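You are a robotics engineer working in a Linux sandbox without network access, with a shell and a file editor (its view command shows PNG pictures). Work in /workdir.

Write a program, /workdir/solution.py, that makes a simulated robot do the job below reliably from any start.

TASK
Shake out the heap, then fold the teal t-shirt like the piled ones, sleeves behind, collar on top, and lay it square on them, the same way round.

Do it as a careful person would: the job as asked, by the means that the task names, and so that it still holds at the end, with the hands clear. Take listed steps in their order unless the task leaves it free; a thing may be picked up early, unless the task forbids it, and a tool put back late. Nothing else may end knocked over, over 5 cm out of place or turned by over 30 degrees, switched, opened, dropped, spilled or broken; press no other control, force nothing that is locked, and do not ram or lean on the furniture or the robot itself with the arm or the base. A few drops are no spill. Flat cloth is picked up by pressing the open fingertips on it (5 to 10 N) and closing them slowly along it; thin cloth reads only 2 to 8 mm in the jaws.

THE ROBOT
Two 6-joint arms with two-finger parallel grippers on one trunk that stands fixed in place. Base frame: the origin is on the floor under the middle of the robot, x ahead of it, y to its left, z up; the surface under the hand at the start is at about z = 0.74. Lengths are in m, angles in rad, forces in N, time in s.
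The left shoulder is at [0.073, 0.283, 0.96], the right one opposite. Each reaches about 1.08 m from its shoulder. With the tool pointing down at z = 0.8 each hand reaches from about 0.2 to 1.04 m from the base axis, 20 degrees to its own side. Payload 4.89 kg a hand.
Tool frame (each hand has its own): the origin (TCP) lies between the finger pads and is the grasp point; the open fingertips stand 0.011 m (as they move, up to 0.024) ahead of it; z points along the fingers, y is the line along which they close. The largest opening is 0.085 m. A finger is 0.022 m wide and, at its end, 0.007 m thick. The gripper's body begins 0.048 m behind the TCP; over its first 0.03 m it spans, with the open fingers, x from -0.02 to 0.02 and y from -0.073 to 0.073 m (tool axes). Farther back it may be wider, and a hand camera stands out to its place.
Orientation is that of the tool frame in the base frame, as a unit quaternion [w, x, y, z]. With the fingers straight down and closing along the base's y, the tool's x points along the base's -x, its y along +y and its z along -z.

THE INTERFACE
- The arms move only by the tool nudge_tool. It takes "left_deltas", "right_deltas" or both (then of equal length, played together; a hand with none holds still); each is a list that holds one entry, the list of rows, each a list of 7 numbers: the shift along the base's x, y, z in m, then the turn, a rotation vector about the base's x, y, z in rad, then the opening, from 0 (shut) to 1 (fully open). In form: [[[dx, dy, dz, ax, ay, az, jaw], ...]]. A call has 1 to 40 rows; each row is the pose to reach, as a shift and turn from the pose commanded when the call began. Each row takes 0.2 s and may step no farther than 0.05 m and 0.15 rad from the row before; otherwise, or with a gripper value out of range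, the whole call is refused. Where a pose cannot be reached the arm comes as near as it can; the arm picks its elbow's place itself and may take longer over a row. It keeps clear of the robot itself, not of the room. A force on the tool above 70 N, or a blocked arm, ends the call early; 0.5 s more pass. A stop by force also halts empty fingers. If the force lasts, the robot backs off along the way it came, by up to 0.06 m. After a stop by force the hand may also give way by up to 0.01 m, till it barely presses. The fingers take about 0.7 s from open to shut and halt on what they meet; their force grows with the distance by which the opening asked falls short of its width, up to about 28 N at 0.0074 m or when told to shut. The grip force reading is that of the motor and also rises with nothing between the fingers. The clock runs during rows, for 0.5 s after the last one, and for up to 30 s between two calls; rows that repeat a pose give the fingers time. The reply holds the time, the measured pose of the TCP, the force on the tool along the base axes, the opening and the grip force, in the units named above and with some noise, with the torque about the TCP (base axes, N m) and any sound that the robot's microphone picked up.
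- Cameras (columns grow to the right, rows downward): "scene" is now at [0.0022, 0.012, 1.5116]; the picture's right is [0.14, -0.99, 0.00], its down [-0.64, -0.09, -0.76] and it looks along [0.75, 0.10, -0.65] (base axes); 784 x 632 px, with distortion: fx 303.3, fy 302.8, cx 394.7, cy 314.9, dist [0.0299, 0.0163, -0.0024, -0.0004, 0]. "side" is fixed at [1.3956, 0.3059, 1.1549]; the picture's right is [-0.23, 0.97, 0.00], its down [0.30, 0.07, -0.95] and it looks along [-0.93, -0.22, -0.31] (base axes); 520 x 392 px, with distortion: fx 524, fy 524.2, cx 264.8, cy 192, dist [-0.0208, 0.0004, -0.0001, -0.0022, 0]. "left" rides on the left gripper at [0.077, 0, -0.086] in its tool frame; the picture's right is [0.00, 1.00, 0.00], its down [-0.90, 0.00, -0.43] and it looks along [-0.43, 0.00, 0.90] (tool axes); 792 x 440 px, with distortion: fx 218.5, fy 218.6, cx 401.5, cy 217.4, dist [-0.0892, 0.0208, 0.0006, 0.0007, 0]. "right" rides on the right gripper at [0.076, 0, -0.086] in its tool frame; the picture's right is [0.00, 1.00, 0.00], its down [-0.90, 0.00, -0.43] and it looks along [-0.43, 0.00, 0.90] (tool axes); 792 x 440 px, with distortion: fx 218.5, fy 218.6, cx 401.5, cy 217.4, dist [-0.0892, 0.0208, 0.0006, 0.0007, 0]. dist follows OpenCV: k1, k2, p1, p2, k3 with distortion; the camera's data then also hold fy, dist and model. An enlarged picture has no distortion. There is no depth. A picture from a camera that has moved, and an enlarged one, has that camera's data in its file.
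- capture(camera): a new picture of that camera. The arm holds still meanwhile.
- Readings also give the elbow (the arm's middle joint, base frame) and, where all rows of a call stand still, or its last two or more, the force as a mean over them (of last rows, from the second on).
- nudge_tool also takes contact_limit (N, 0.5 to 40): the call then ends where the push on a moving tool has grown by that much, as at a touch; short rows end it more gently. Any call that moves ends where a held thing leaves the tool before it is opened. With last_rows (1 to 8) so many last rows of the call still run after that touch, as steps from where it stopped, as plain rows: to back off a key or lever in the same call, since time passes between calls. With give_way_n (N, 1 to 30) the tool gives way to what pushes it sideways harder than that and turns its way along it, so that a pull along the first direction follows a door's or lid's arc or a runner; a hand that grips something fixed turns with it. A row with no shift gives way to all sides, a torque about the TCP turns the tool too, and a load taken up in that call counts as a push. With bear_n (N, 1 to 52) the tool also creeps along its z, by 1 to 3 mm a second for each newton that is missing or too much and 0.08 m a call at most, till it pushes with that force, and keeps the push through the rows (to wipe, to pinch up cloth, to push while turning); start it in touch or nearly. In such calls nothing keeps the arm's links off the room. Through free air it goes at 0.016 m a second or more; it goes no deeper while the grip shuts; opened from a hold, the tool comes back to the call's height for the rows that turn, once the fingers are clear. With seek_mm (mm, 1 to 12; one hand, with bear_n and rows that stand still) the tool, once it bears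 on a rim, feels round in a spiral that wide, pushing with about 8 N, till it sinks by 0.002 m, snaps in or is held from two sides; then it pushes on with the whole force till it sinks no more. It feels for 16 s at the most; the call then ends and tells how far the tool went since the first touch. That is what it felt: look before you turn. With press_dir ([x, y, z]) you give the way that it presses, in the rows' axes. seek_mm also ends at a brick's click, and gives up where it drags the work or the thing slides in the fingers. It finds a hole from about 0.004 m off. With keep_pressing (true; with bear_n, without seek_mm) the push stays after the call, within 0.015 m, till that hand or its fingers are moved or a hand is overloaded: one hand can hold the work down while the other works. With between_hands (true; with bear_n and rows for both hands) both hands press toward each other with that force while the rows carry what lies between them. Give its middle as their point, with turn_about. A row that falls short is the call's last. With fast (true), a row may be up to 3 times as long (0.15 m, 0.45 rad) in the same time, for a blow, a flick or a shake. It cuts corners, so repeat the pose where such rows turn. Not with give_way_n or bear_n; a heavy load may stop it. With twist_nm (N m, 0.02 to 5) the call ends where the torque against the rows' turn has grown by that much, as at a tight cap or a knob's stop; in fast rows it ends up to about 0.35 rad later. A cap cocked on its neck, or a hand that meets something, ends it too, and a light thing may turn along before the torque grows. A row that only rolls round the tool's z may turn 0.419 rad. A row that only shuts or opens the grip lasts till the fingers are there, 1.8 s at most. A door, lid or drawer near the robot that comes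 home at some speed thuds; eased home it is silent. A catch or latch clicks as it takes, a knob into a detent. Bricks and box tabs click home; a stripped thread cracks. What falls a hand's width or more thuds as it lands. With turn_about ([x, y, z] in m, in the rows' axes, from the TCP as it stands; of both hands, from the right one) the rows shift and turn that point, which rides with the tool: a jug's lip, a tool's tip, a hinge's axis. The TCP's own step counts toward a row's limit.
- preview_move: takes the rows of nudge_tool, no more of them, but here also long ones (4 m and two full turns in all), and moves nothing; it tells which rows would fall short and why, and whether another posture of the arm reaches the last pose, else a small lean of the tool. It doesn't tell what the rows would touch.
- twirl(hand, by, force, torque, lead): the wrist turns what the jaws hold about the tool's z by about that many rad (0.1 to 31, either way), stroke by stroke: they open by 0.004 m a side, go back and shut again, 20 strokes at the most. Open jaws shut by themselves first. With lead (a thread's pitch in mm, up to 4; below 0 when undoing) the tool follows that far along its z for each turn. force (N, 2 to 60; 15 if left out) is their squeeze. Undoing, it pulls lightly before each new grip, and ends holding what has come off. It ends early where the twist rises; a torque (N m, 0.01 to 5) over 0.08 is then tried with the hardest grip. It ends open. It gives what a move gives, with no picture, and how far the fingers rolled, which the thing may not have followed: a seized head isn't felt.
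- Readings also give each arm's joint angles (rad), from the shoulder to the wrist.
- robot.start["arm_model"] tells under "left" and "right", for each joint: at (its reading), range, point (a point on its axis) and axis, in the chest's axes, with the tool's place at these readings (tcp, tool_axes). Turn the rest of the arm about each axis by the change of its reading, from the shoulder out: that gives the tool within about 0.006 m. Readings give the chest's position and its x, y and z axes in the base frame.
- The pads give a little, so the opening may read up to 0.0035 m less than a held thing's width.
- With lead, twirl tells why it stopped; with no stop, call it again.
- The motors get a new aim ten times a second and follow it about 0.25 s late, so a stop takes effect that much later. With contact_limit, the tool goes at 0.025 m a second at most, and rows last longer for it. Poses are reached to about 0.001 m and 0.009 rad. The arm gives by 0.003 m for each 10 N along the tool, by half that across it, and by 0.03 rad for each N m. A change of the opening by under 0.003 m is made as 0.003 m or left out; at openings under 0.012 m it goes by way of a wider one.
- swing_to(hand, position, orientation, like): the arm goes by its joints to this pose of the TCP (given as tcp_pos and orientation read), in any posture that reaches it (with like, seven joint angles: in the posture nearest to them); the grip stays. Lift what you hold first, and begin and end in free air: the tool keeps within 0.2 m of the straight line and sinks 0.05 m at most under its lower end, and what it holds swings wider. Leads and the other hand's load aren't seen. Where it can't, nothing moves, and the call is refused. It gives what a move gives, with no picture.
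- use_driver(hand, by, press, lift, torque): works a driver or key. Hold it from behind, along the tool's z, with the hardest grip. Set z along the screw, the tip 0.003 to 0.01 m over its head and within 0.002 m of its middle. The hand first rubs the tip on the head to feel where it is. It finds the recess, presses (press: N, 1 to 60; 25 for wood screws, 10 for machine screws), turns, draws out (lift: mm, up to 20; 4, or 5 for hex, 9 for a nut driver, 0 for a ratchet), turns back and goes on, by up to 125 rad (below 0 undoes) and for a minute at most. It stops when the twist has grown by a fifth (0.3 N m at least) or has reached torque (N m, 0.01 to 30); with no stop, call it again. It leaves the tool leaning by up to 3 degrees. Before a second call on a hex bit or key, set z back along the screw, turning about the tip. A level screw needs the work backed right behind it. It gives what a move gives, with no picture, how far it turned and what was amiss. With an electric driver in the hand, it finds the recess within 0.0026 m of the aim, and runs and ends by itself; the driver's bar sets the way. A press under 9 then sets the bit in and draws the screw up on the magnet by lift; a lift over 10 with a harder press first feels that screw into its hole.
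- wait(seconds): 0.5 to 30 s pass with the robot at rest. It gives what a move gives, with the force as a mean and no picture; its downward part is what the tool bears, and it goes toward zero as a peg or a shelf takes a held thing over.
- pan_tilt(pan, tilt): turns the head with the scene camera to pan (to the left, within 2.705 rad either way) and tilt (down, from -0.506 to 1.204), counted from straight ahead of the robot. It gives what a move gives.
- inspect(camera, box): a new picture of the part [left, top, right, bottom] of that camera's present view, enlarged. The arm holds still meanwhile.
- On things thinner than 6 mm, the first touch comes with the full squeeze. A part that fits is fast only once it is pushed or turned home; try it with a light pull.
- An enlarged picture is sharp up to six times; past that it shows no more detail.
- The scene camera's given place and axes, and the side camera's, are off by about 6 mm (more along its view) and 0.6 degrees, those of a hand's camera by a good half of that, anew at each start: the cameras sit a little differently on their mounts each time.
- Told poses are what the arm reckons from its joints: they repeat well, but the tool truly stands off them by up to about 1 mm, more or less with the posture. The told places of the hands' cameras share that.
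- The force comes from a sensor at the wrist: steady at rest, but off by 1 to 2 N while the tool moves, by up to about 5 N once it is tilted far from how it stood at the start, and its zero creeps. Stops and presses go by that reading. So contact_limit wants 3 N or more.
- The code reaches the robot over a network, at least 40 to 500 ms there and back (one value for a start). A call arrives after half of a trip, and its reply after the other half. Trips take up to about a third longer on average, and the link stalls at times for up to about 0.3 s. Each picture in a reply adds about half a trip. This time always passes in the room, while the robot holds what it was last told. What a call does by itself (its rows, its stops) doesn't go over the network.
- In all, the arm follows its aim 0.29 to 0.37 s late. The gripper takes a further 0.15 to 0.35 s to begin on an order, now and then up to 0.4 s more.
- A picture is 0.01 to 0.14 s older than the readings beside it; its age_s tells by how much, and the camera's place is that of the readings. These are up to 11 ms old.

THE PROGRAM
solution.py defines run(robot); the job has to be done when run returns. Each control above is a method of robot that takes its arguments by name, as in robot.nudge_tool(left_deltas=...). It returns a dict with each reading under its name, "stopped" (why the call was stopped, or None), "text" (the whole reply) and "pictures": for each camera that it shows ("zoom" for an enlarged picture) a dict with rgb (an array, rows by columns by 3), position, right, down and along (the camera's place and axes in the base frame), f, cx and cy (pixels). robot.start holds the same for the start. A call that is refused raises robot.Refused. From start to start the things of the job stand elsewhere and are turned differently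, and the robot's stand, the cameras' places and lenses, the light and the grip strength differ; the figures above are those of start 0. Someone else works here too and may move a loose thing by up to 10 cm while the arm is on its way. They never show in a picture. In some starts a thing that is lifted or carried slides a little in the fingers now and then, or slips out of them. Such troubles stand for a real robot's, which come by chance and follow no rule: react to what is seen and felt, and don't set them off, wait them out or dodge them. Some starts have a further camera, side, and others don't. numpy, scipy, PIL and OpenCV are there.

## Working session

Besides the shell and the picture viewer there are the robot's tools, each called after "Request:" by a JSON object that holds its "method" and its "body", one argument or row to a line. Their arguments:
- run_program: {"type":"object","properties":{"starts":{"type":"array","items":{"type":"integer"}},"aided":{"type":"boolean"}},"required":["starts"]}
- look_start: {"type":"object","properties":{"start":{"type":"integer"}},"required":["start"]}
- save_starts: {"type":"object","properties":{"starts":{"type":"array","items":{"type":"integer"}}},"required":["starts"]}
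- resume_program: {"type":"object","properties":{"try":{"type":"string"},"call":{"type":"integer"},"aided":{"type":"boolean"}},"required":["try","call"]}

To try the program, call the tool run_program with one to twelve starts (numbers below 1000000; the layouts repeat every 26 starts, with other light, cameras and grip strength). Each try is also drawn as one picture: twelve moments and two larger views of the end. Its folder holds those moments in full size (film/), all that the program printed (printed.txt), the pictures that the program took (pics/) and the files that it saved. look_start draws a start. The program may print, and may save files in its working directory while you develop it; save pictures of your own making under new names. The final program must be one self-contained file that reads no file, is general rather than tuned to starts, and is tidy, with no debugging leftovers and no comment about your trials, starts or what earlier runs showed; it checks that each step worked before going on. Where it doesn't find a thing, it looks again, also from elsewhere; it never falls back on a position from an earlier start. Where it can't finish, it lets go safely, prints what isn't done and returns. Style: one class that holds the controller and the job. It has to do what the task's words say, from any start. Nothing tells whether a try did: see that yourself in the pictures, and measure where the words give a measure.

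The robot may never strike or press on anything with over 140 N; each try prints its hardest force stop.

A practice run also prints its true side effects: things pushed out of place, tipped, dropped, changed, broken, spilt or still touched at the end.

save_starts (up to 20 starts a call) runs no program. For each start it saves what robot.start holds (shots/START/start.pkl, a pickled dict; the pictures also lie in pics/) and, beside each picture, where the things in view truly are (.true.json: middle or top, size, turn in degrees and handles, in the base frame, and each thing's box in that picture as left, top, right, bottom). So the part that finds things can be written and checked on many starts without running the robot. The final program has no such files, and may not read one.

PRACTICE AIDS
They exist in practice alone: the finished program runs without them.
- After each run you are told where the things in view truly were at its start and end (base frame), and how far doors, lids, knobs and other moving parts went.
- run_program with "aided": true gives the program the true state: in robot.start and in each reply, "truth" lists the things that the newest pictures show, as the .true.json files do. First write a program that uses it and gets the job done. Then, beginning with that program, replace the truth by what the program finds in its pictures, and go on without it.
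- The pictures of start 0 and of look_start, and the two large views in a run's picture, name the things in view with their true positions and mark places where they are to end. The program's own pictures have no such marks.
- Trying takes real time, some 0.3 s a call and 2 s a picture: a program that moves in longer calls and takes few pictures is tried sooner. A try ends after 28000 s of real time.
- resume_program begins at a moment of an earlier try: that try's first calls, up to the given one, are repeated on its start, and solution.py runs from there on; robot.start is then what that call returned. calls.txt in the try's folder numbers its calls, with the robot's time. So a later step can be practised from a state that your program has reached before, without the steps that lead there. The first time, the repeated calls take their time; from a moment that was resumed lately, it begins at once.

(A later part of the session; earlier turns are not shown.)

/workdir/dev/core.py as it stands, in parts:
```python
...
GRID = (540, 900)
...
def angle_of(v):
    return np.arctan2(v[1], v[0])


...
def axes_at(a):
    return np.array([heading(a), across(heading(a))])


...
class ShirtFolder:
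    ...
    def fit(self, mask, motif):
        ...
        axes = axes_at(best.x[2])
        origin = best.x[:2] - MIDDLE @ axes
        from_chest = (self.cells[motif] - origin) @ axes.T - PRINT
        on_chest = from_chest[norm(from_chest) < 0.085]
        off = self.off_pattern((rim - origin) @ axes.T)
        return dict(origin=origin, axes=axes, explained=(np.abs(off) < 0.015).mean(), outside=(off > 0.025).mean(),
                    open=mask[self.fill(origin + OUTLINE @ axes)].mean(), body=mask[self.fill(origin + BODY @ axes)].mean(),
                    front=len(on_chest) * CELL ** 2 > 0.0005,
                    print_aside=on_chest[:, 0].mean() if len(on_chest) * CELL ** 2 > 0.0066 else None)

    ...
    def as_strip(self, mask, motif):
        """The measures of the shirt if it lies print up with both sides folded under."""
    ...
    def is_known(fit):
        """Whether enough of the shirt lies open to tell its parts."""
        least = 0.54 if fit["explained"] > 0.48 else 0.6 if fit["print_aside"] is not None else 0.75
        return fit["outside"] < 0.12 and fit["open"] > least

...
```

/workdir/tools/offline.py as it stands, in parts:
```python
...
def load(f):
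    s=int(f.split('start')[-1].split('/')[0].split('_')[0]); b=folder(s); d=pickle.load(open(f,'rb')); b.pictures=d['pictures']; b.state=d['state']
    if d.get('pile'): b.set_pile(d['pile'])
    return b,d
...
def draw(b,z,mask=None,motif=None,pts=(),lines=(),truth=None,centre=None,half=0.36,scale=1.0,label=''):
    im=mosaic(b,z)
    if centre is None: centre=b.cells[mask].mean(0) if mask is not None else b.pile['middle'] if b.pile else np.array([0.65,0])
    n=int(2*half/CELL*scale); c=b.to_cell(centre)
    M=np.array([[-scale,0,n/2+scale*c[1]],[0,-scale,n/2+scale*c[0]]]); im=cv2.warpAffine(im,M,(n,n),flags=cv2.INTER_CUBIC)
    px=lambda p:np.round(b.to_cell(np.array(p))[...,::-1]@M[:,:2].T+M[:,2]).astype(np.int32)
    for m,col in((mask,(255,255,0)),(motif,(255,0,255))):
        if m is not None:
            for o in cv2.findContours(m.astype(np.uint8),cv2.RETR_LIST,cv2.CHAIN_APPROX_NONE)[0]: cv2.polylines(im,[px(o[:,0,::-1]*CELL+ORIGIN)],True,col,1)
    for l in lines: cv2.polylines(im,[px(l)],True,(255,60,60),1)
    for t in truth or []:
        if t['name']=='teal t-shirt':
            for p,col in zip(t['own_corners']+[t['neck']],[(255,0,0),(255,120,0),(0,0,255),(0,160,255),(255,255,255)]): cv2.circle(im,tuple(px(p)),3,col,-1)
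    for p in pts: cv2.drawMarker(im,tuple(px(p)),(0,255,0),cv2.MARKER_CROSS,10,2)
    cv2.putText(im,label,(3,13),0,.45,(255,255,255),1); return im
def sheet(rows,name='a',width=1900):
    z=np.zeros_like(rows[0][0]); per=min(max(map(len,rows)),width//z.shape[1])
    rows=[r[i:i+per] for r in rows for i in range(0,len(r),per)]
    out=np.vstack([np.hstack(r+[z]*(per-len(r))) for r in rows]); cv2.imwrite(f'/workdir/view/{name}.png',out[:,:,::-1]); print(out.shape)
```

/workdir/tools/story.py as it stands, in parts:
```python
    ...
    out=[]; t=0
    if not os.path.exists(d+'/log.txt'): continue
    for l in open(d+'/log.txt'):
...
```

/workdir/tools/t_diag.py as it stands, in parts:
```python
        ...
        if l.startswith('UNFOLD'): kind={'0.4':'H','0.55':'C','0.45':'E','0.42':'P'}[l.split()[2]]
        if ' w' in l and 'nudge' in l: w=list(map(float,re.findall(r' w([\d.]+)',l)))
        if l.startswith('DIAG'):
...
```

View /workdir/view/a.png

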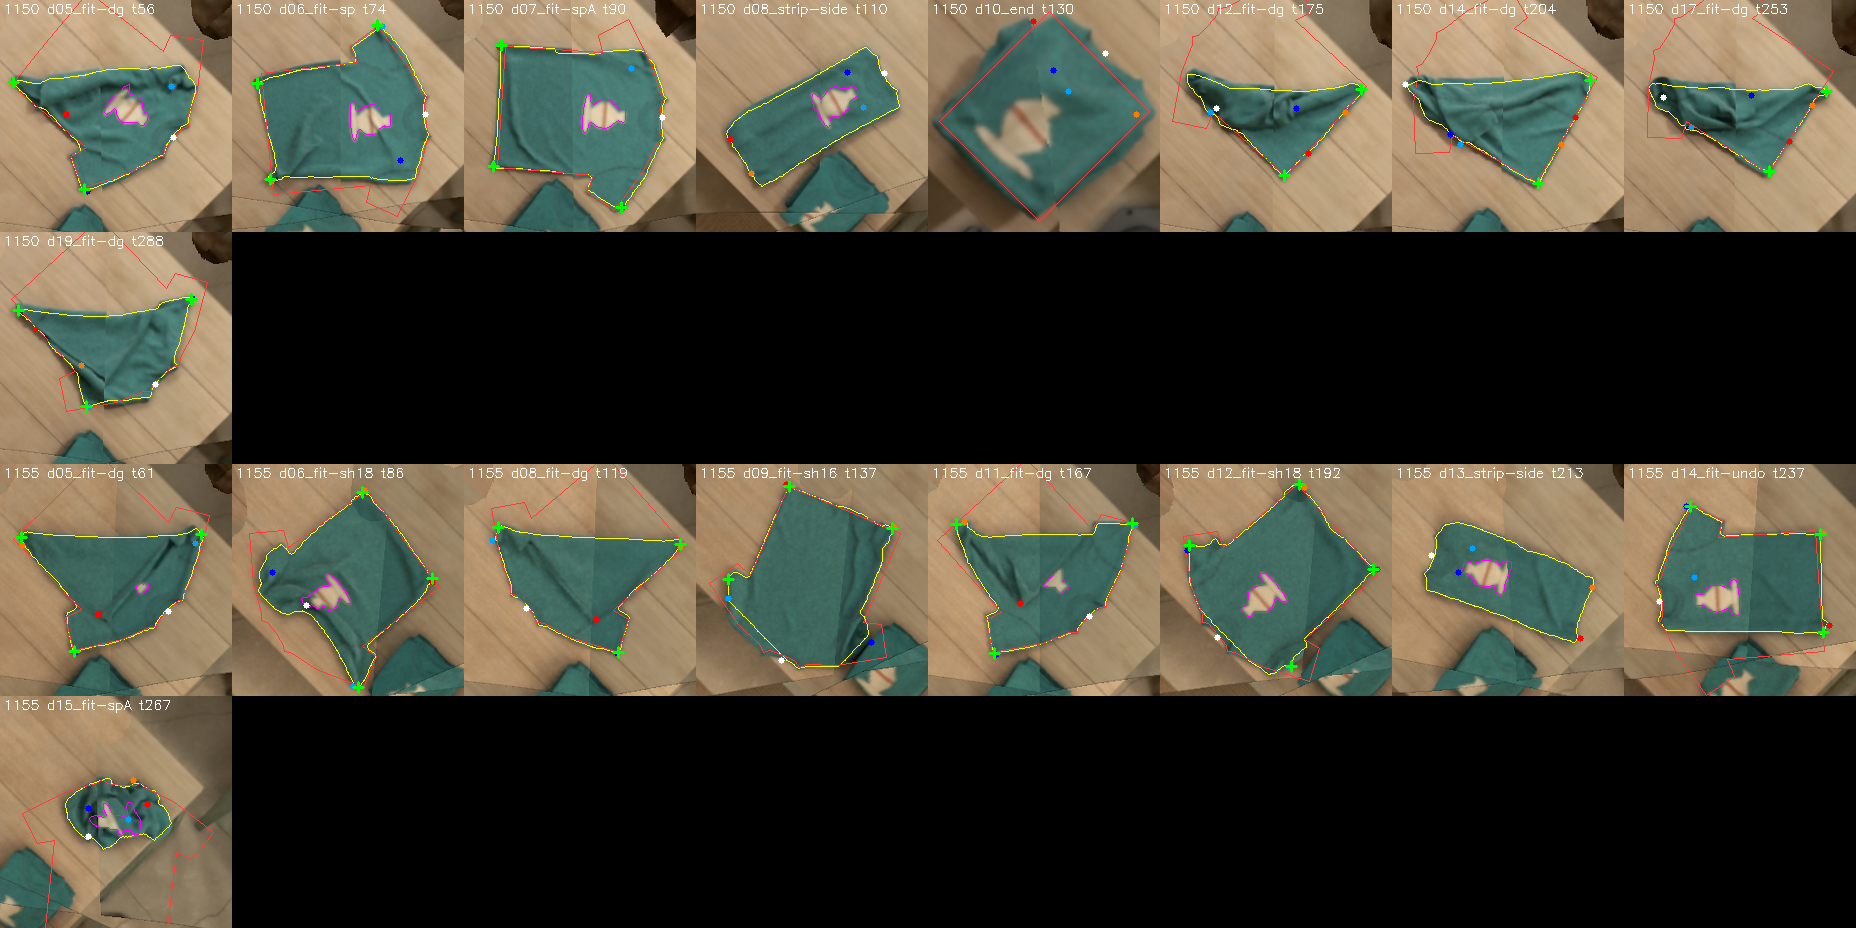

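```bash
cd /workdir/tools; cat > t_dg.py <<'E'
from offline import *
ims=[]; n=0
for run in sorted(glob.glob('/workdir/runs/01[2-5]_start*')):
    fs=sorted(glob.glob(run+'/d*_fit-dg.pkl')); seq=''
    for f in fs:
        b,d=load(f); un=lambda m:np.unpackbits(m)[:GRID[0]*GRID[1]].reshape(GRID)>0
        fit=b.fit(un(d['mask']),un(d['motif'])); ok=b.is_known(fit); seq+='+' if ok else '-'
        if not ok: ims.append(draw(b,d['z'],un(d['mask']),None,[],[],d['truth'],label=f.split('runs/')[1][:-11].replace('start',''),half=0.3,scale=1.1))
    print(run.split('/')[-1],seq,end=' | ')
sheet([ims])
E
python3 t_dg.py
cat > t_sp.py <<'E'
from offline import *
import re
rows=[]
for run in sorted(glob.glob('/workdir/runs/01[3-5]_start*')):
    L_=open(run+'/log.txt').read().split('\n'); fs=sorted(glob.glob(run+'/d*.pkl'))
    stacks=[i for i,l in enumerate(L_) if l.startswith('STACK')]; ends=[k for k,f in enumerate(fs) if f.endswith('_end.pkl') and 'pile' in fs[k-1]]
    for i,k in zip(stacks,ends):
        b,d=load(fs[k]); P=[t for t in d['truth'] if t['name'].startswith('folded')]; S=[t for t in d['truth'] if t['name']=='teal t-shirt']
        if not P or not S: continue
        P=max(P,key=lambda t:t['centre'][2]); S=S[0]; c=np.array(P['centre'][:2]); A=axes_at(np.radians(P['yaw']+90)); loc=lambda p:(np.array(p)[...,:2]-c)@A.T
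        cs=loc(S['corners']); cs=cs[np.argsort(cs[:,0])]; op=cs[2:][np.argsort(-cs[2:,1])]; own=loc(S['own_corners'])
        if np.abs(cs).max()>0.2: continue
        b2,d2=load(fs[k-2]); un=lambda m:np.unpackbits(m)[:GRID[0]*GRID[1]].reshape(GRID)>0
        st=b2.as_strip(un(d2['mask']),un(d2['motif'])); S2=[t for t in d2['truth'] if t['name']=='teal t-shirt'][0]
        o2=(np.array(S2['own_corners']+[S2['neck']])[:,:2]-st['mark'])@st['axes'].T
        carry=L_[i+1]; w=re.findall(r' w([\d.]+)',[l for l in L_[i:i+6] if 'bear_n' in l][0]); lh=float(re.search(r"'left': array\(\[ *([-\d.]+)",carry)[1])
        w=w if lh<0 else w[::-1]
        sf=[l for l in L_[:i] if l.startswith('CARRY -side')][-1]; hs=-np.sign(float(re.search(r"'left': array\(\[ *([-\d.]+)",sf)[1]))
        turn=re.search(r'from (\S+) to (\S+)',carry).groups(); mm=lambda a:np.round(np.array(a)*1000).astype(int).tolist()
        for j,side in enumerate((1,-1)):
            e=side*np.polyval(st['edges'][side],[st['collar']-0.04,st['hem']+0.02])
            rows.append([side==hs,*e,side*o2[j,1],float(w[j]),side*(int(turn[1])-int(turn[0]))/1000,side*op[j,1],side*own[j,1],side*o2[2+j,1],o2[2+j,0],side*o2[4,1],side*loc(S['neck'])[1]])
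            print(fs[k].split('runs/')[1][:-8].replace('start','').ljust(14),'held' if side==hs else 'far ','strip sh,hem',mm(e),'corner',mm(side*o2[j,1]),'slv',mm([o2[2+j,0],side*o2[2+j,1]]),'w',mm(float(w[j])),'turn',turn,'-> sh',mm(side*op[j,1]),'corner',mm(side*own[j,1]),'neck',mm(side*loc(S['neck'])[1]))
R=np.array(rows,float)*1000; names='held esh ehem corner w turn SH CORNER slvy slvx neck0 NECK'.split()
print(np.round(R[R[:,0]>0].mean(0)),np.round(R[R[:,0]==0].mean(0)),np.round(R.std(0)))
C=np.corrcoef(R.T)
for k in (6,7,11): print(names[k],{n:round(c,2) for n,c in zip(names,C[k])})
E
python3 t_sp.py
```

```text
012_start1067 ++ | 012_start108 + | 012_start137 +-+ | 012_start2008 ++ | 012_start257 +-+ | 012_start26016 +-++ | 012_start3137 +++-- | 012_start393 ++- | 012_start52038 +--- | 012_start57 ++-+ | 012_start7809 -+ | 012_start89 ++++ | 013_start1323 ++-+ | 013_start15614 ++-+- | 013_start210 ++ | 013_start2600 +- | 013_start266 +- | 013_start305 ++++ | 013_start411 ++ | 013_start4161 ---+ | 013_start529 +- | 013_start78011 -+ | 013_start797 -+-+++ | 013_start9365 -+++ | 014_start1002 ++ | 014_start1031 ++-+ | 014_start1060 + | 014_start1115 +++ | 014_start1143 ++ | 014_start806 +++ | 014_start833 + | 014_start861 + | 014_start889 + | 014_start916 + | 014_start945 + | 014_start973 +++ | 015_start1145 + | 015_start1149 + | 015_start1150 +---- | 015_start1153 -+ | 015_start1155 +++ | 015_start1161 + | 015_start1167 +++ | 015_start1169 + | 015_start1170 + | 015_start1174 + | 015_start1179 -+ | 015_start1205 + | (1320, 1848, 3)Traceback (most recent call last):
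  File "/workdir/tools/t_sp.py", line 16, in <module>
    carry=L_[i+1]; w=re.findall(r' w([\d.]+)',[l for l in L_[i:i+6] if 'bear_n' in l][0]); lh=float(re.search(r"'left': array\(\[ *([-\d.]+)",carry)[1])
                                                                                                    ~~~~~~~~~~~~~~~~~~~~~~~~~~~~~~~~~~~~~~~~~~~~~~~~^^^
TypeError: 'NoneType' object is not subscriptable
```

View /workdir/view/a.png

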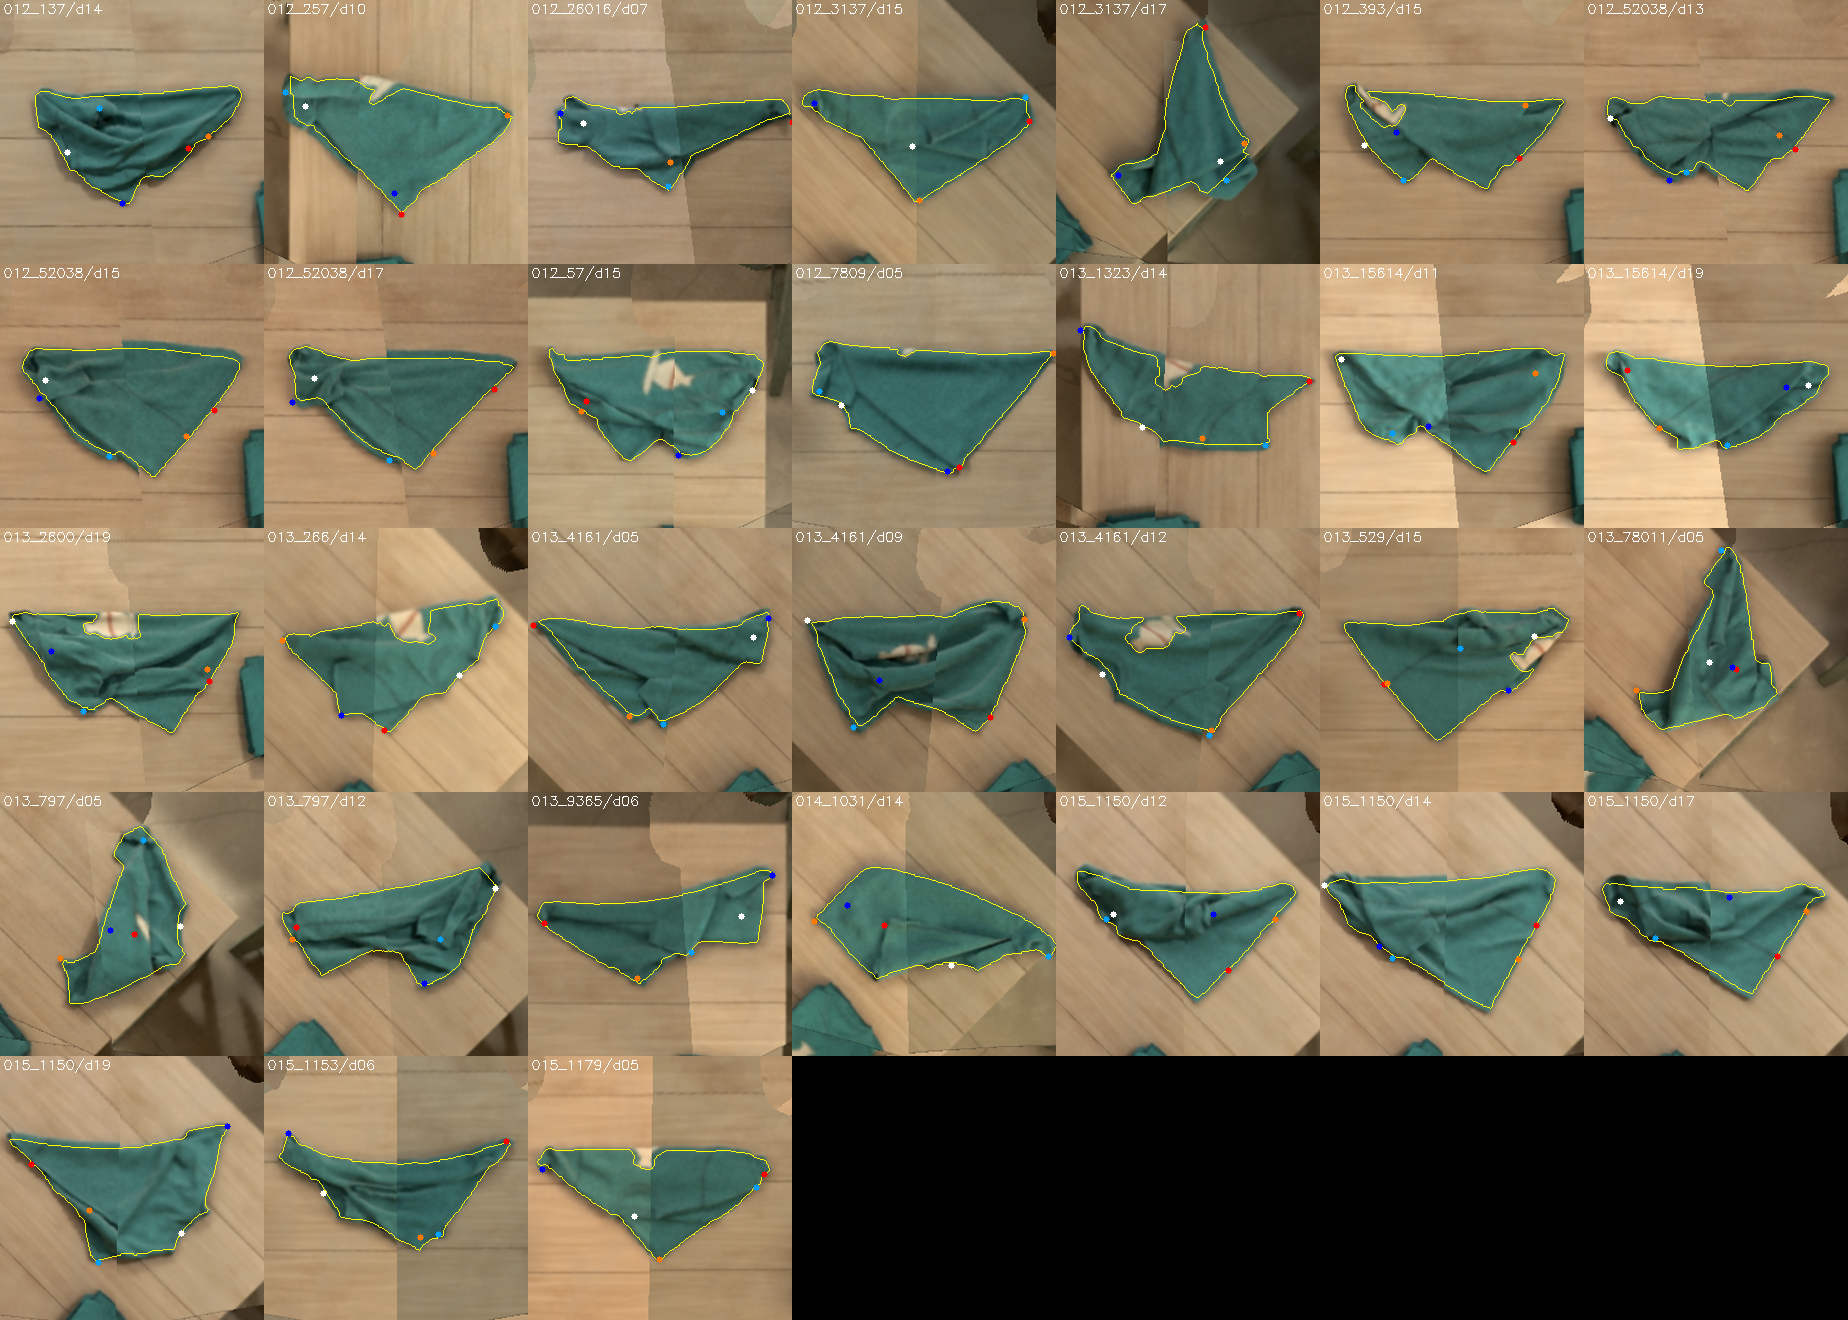

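```bash
cd /workdir/tools; sed -i 's/01\[3-5\]_start/01[4-5]_start/' t_sp.py; python3 t_sp.py; grep -h "^end\|SQUARE" ../runs/015_start11{45,49,50,61,69,70,74}/log.txt | cut -c1-250
```

```text
014_1002/d11   held strip sh,hem [90, 98] corner 38 slv [59, 44] w 7 turn ('60', '0') -> sh 121 corner 88 neck -7
014_1002/d11   far  strip sh,hem [100, 101] corner 53 slv [81, 61] w 8 turn ('60', '0') -> sh 88 corner 54 neck 7
014_1002/d18   held strip sh,hem [90, 99] corner 61 slv [61, 57] w 4 turn ('61', '0') -> sh 97 corner 62 neck 5
014_1002/d18   far  strip sh,hem [91, 104] corner 54 slv [64, 63] w 6 turn ('61', '0') -> sh 114 corner 76 neck -5
014_1031/d09   held strip sh,hem [97, 109] corner 91 slv [80, 69] w 6 turn ('72', '-50') -> sh 114 corner 78 neck -4
014_1031/d09   far  strip sh,hem [87, 105] corner 34 slv [59, 48] w 6 turn ('72', '-50') -> sh 119 corner 56 neck 4
014_1060/d09   held strip sh,hem [95, 101] corner 71 slv [77, 53] w 6 turn ('61', '8') -> sh 128 corner 113 neck 3
014_1060/d09   far  strip sh,hem [94, 102] corner 51 slv [78, 56] w 6 turn ('61', '8') -> sh 126 corner 65 neck -3
014_1060/d15   far  strip sh,hem [97, 99] corner 48 slv [84, 48] w 8 turn ('-60', '9') -> sh 102 corner 78 neck 16
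014_1060/d15   held strip sh,hem [96, 105] corner 34 slv [55, 58] w 7 turn ('-60', '9') -> sh 108 corner 52 neck -16
014_1143/d09   far  strip sh,hem [99, 104] corner 67 slv [79, 53] w 4 turn ('-60', '0') -> sh 98 corner 77 neck -5
014_1143/d09   held strip sh,hem [93, 109] corner 36 slv [20, 30] w 7 turn ('-60', '0') -> sh 122 corner 78 neck 5
014_833/d09    far  strip sh,hem [93, 98] corner 31 slv [70, 56] w 7 turn ('-60', '-45') -> sh 95 corner 51 neck 12
014_833/d09    held strip sh,hem [94, 105] corner 71 slv [63, 54] w 7 turn ('-60', '-45') -> sh 117 corner 103 neck -12
014_833/d15    held strip sh,hem [95, 104] corner 51 slv [65, 60] w 6 turn ('82', '-45') -> sh 119 corner 72 neck -4
014_833/d15    far  strip sh,hem [95, 101] corner 52 slv [68, 57] w 6 turn ('82', '-45') -> sh 105 corner 61 neck 4
014_861/d11    held strip sh,hem [89, 110] corner 66 slv [51, 46] w 8 turn ('61', '3') -> sh 98 corner 52 neck -27
014_861/d11    far  strip sh,hem [92, 106] corner 54 slv [61, 53] w 7 turn ('61', '3') -> sh 93 corner 70 neck 27
014_861/d17    held strip sh,hem [89, 105] corner 36 slv [50, 47] w 7 turn ('-69', '3') -> sh 107 corner 54 neck -8
014_861/d17    far  strip sh,hem [101, 104] corner 54 slv [78, 62] w 8 turn ('-69', '3') -> sh 97 corner 63 neck 8
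014_889/d10    held strip sh,hem [86, 96] corner 52 slv [73, 32] w 6 turn ('-69', '-4') -> sh 111 corner 82 neck 5
014_889/d10    far  strip sh,hem [100, 108] corner 53 slv [58, 68] w 5 turn ('-69', '-4') -> sh 93 corner 57 neck -5
014_889/d16    far  strip sh,hem [82, 95] corner 29 slv [77, 46] w 7 turn ('-71', '-4') -> sh 110 corner 53 neck 4
014_889/d16    held strip sh,hem [100, 119] corner 83 slv [67, 71] w 7 turn ('-71', '-4') -> sh 110 corner 94 neck -4
014_916/d10    held strip sh,hem [104, 109] corner 67 slv [59, 69] w 6 turn ('71', '-45') -> sh 105 corner 75 neck -18
014_916/d10    far  strip sh,hem [86, 99] corner 51 slv [81, 33] w 8 turn ('71', '-45') -> sh 116 corner 40 neck 18
014_945/d15    held strip sh,hem [98, 97] corner 87 slv [87, 70] w 5 turn ('90', '-13') -> sh 110 corner 61 neck -1
014_945/d15    far  strip sh,hem [85, 88] corner 58 slv [65, 55] w 5 turn ('90', '-13') -> sh 96 corner 66 neck 1
014_973/d13    held strip sh,hem [97, 98] corner 40 slv [64, 57] w 8 turn ('70', '-45') -> sh 88 corner 45 neck -18
014_973/d13    far  strip sh,hem [98, 92] corner 48 slv [85, 50] w 7 turn ('70', '-45') -> sh 117 corner 70 neck 18
015_1145/d14   far  strip sh,hem [98, 103] corner 42 slv [77, 56] w 7 turn ('-60', '-45') -> sh 81 corner 58 neck 4
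015_1145/d14   held strip sh,hem [92, 102] corner 61 slv [65, 47] w 7 turn ('-60', '-45') -> sh 117 corner 91 neck -4
015_1149/d09   far  strip sh,hem [96, 98] corner 75 slv [88, 58] w 7 turn ('-70', '-2') -> sh 131 corner 109 neck 4
015_1149/d09   held strip sh,hem [93, 107] corner 33 slv [45, 52] w 8 turn ('-70', '-2') -> sh 124 corner 64 neck -4
015_1149/d19   far  strip sh,hem [101, 101] corner 67 slv [81, 53] w 8 turn ('-70', '-9') -> sh 79 corner 112 neck 34
015_1149/d19   held strip sh,hem [94, 109] corner 36 slv [32, 17] w 8 turn ('-70', '-9') -> sh 112 corner 51 neck -34
015_1150/d10   far  strip sh,hem [91, 98] corner 56 slv [77, 55] w 5 turn ('-60', '-45') -> sh 93 corner 102 neck -4
015_1150/d10   held strip sh,hem [96, 104] corner 56 slv [65, 54] w 7 turn ('-60', '-45') -> sh 112 corner 95 neck 4
015_1161/d13   held strip sh,hem [91, 104] corner 96 slv [72, 47] w 7 turn ('72', '-45') -> sh 112 corner 111 neck 28
015_1161/d13   far  strip sh,hem [95, 103] corner 34 slv [67, 59] w 7 turn ('72', '-45') -> sh 90 corner 45 neck -28
015_1169/d09   far  strip sh,hem [91, 96] corner 61 slv [87, 54] w 7 turn ('-61', '0') -> sh 100 corner 61 neck 14
015_1169/d09   held strip sh,hem [89, 106] corner 34 slv [25, 51] w 7 turn ('-61', '0') -> sh 121 corner 67 neck -14
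015_1169/d21   held strip sh,hem [84, 101] corner 55 slv [63, 72] w 8 turn ('-59', '0') -> sh 90 corner 37 neck -26
015_1169/d21   far  strip sh,hem [90, 99] corner 52 slv [72, 51] w 6 turn ('-59', '0') -> sh 118 corner 98 neck 26
015_1170/d15   far  strip sh,hem [92, 96] corner 36 slv [76, 46] w 7 turn ('-80', '5') -> sh 123 corner 79 neck -9
015_1170/d15   held strip sh,hem [99, 109] corner 75 slv [67, 54] w 7 turn ('-80', '5') -> sh 112 corner 63 neck 9
015_1170/d21   held strip sh,hem [90, 104] corner 30 slv [53, 59] w 8 turn ('-89', '4') -> sh 120 corner 59 neck -19
015_1170/d21   far  strip sh,hem [98, 104] corner 70 slv [89, 58] w 6 turn ('-89', '4') -> sh 114 corner 116 neck 19
015_1174/d09   held strip sh,hem [101, 101] corner 67 slv [85, 65] w 5 turn ('29', '-2') -> sh 112 corner 79 neck -10
015_1174/d09   far  strip sh,hem [91, 94] corner 14 slv [47, 33] w 5 turn ('29', '-2') -> sh 129 corner 75 neck 10
015_1174/d15   far  strip sh,hem [94, 102] corner 30 slv [70, 58] w 7 turn ('-81', '-2') -> sh 78 corner 48 neck -20
015_1174/d15   held strip sh,hem [90, 98] corner 62 slv [55, 52] w 6 turn ('-81', '-2') -> sh 140 corner 119 neck 20
015_1174/d21   far  strip sh,hem [87, 100] corner 33 slv [67, 52] w 7 turn ('-81', '-2') -> sh 119 corner 52 neck -10
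015_1174/d21   held strip sh,hem [93, 100] corner 68 slv [59, 56] w 7 turn ('-81', '-2') -> sh 125 corner 116 neck 10
[1000.   93.  104.   58.    7.  -50.  113.   76.   53.   60.    2.   -5.] [  0.  94. 100.  48.   7.  50. 105.  70.  53.  73.  -2.   5.] [500.   5.   5.  17.   1.  78.  14.  22.  10.  15.  13.  15.]
SH {'held': 0.3, 'esh': -0.22, 'ehem': -0.03, 'corner': 0.02, 'w': -0.11, 'turn': -0.18, 'SH': 1.0, 'CORNER': 0.42, 'slvy': -0.29, 'slvx': -0.22, 'neck0': -0.13, 'NECK': 0.11}
CORNER {'held': 0.14, 'esh': 0.2, 'ehem': -0.03, 'corner': 0.53, 'w': -0.19, 'turn': -0.31, 'SH': 0.42, 'CORNER': 1.0, 'slvy': 0.0, 'slvx': 0.18, 'neck0': 0.5, 'NECK': 0.48}
NECK {'held': -0.35, 'esh': 0.06, 'ehem': -0.3, 'corner': 0.27, 'w': -0.05, 'turn': 0.05, 'SH': 0.11, 'CORNER': 0.48, 'slvy': -0.12, 'slvx': 0.38, 'neck0': 0.48, 'NECK': 1.0}
end {'shift': [0.001, -0.001], 'jut': [[0.007, -0.005], [-0.001, 0.013]], 'sticking_out': 0.011, 'aside': [0.002, -0.004], 'neck': [0.128, -0.01], 'wrinkles': 0.032}
SQUARE True
end {'shift': [-0.001, -0.002], 'jut': [[0.003, 0.02], [0.002, 0.016]], 'sticking_out': 0.013, 'aside': [-0.008, -0.009], 'neck': [0.126, -0.004], 'wrinkles': 0.077}
SQUARE False
end {'shift': [-0.001, 0.002], 'jut': [[0.007, 0.005], [0.002, 0.009]], 'sticking_out': 0.012, 'aside': [0.003, 0.007], 'neck': [0.126, 0.005], 'wrinkles': 0.059}
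SQUARE True
end {'shift': [0.005, 0.001], 'jut': [[0.007, 0.022], [0.0, 0.004]], 'sticking_out': 0.015, 'aside': [-0.0, 0.005], 'neck': [0.133, 0.009], 'wrinkles': 0.038}
SQUARE False
end {'shift': [0.008, 0.009], 'jut': [[0.002, 0.015], [-0.003, -0.005]], 'sticking_out': 0.01, 'aside': [0.002, -0.0], 'neck': [0.135, 0.008], 'wrinkles': 0.033}
SQUARE True
end {'shift': [-0.002, 0.002], 'jut': [[0.013, 0.01], [0.003, 0.008]], 'sticking_out': 0.013, 'aside': [0.0, 0.004], 'neck': [0.125, 0.007], 'wrinkles': 0.024}
SQUARE True
end {'shift': [0.003, -0.011], 'jut': [[0.003, -0.005], [0.005, 0.018]], 'sticking_out': 0.011, 'aside': [0.0, -0.005], 'neck': [0.13, -0.015], 'wrinkles': 0.025}
SQUARE True
end {'shift': [0.002, -0.005], 'jut': [[0.006, 0.016], [0.003, 0.008]], 'sticking_out': 0.012, 'aside': [-0.004, -0.008], 'neck': [0.13, -0.005], 'wrinkles': 0.029}
SQUARE False
end {'shift': [0.004, -0.007], 'jut': [[0.007, 0.006], [0.001, 0.006]], 'sticking_out': 0.01, 'aside': [-0.003, -0.012], 'neck': [0.132, -0.013], 'wrinkles': 0.029}
SQUARE True
end {'shift': [-0.003, -0.005], 'jut': [[0.004, 0.009], [0.002, 0.017]], 'sticking_out': 0.01, 'aside': [-0.007, -0.011], 'neck': [0.124, -0.012], 'wrinkles': 0.022}
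SQUARE False
end {'shift': [-0.002, -0.005], 'jut': [[0.001, -0.002], [0.002, 0.025]], 'sticking_out': 0.01, 'aside': [0.003, -0.006], 'neck': [0.125, -0.015], 'wrinkles': 0.026}
SQUARE False
end {'shift': [-0.003, -0.006], 'jut': [[0.005, 0.015], [0.001, 0.013]], 'sticking_out': 0.01, 'aside': [-0.003, -0.011], 'neck': [0.124, -0.011], 'wrinkles': 0.023}
SQUARE False
```

```bash
cd /workdir/tools; cat > t_ctr.py <<'E'
from offline import *
R=[]; ims=[]
un=lambda m:np.unpackbits(m)[:GRID[0]*GRID[1]].reshape(GRID)>0
for run in sorted(glob.glob('/workdir/runs/01[3-5]_start*')):
    fs=sorted(glob.glob(run+'/d*.pkl'))
    for k,f in enumerate(fs):
        if '_strip-side' not in f or '_fit' not in fs[k-1]: continue
        b,d=load(fs[k-1]); fit=b.fit(un(d['mask']),un(d['motif'])); S=[t for t in d['truth'] if t['name']=='teal t-shirt'][0]
        if fit['print_aside'] is None: continue
        o=(np.array(S['own_corners']+[S['neck']])[:,:2]-fit['origin'])@fit['axes'].T
        b2,d2=load(f); st=b2.as_strip(un(d2['mask']),un(d2['motif']))
        if not st: continue
        S2=[t for t in d2['truth'] if t['name']=='teal t-shirt'][0]; n2=(np.array(S2['neck'][:2])-st['mark'])@st['axes'].T
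        c=np.polyval((st['edges'][1]+st['edges'][-1])/2,st['collar']-0.02)
        R.append([fit['print_aside'],o[4,0],o[:2,0].mean(),-(n2[1]-c),-st['offset']]); 
        if run[-16:-13]!='013' and len(ims)<48:
            im=draw(b2,0.744,None,None,[st['mark']+np.array([st['collar']-0.02,c])@st['axes']],[],d2['truth'],centre=st['mark']+0.1*st['axes'][0],half=0.135,scale=2.15); n=im.shape[0]
            im=cv2.warpAffine(im,cv2.getRotationMatrix2D((n/2,n/2),-np.degrees(angle_of(st['axes'][0])),1),(n,n)); cv2.putText(im,f.split('start')[1][:9]+' %d'%(1000*R[-1][3]),(3,n-5),0,.45,(255,255,0),1); ims.append(im)
R=np.array(R)*1000; print(len(R)); print('print_aside neck_in_fit hem_mid neck_in_strip print_in_strip'); print(R.mean(0),R.std(0)); print(np.corrcoef(R.T)); print(np.polyfit(R[:,0],R[:,1],1),np.polyfit(R[:,0],R[:,3],1),np.polyfit(R[:,0],R[:,4],1))
sheet([ims])
E
python3 t_ctr.py
```

```text
55
print_aside neck_in_fit hem_mid neck_in_strip print_in_strip
[ 0.14  -2.827 -0.803 -4.544 -0.622] [ 9.294 10.025 13.027 11.582  6.53 ]
[[ 1.     0.538  0.424  0.051  0.411]
 [ 0.538  1.     0.013  0.62   0.281]
 [ 0.424  0.013  1.    -0.288  0.224]
 [ 0.051  0.62  -0.288  1.     0.13 ]
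 [ 0.411  0.281  0.224  0.13   1.   ]]
[ 0.581 -2.908] [ 0.063 -4.553] [ 0.289 -0.663]
(1392, 1856, 3)
```

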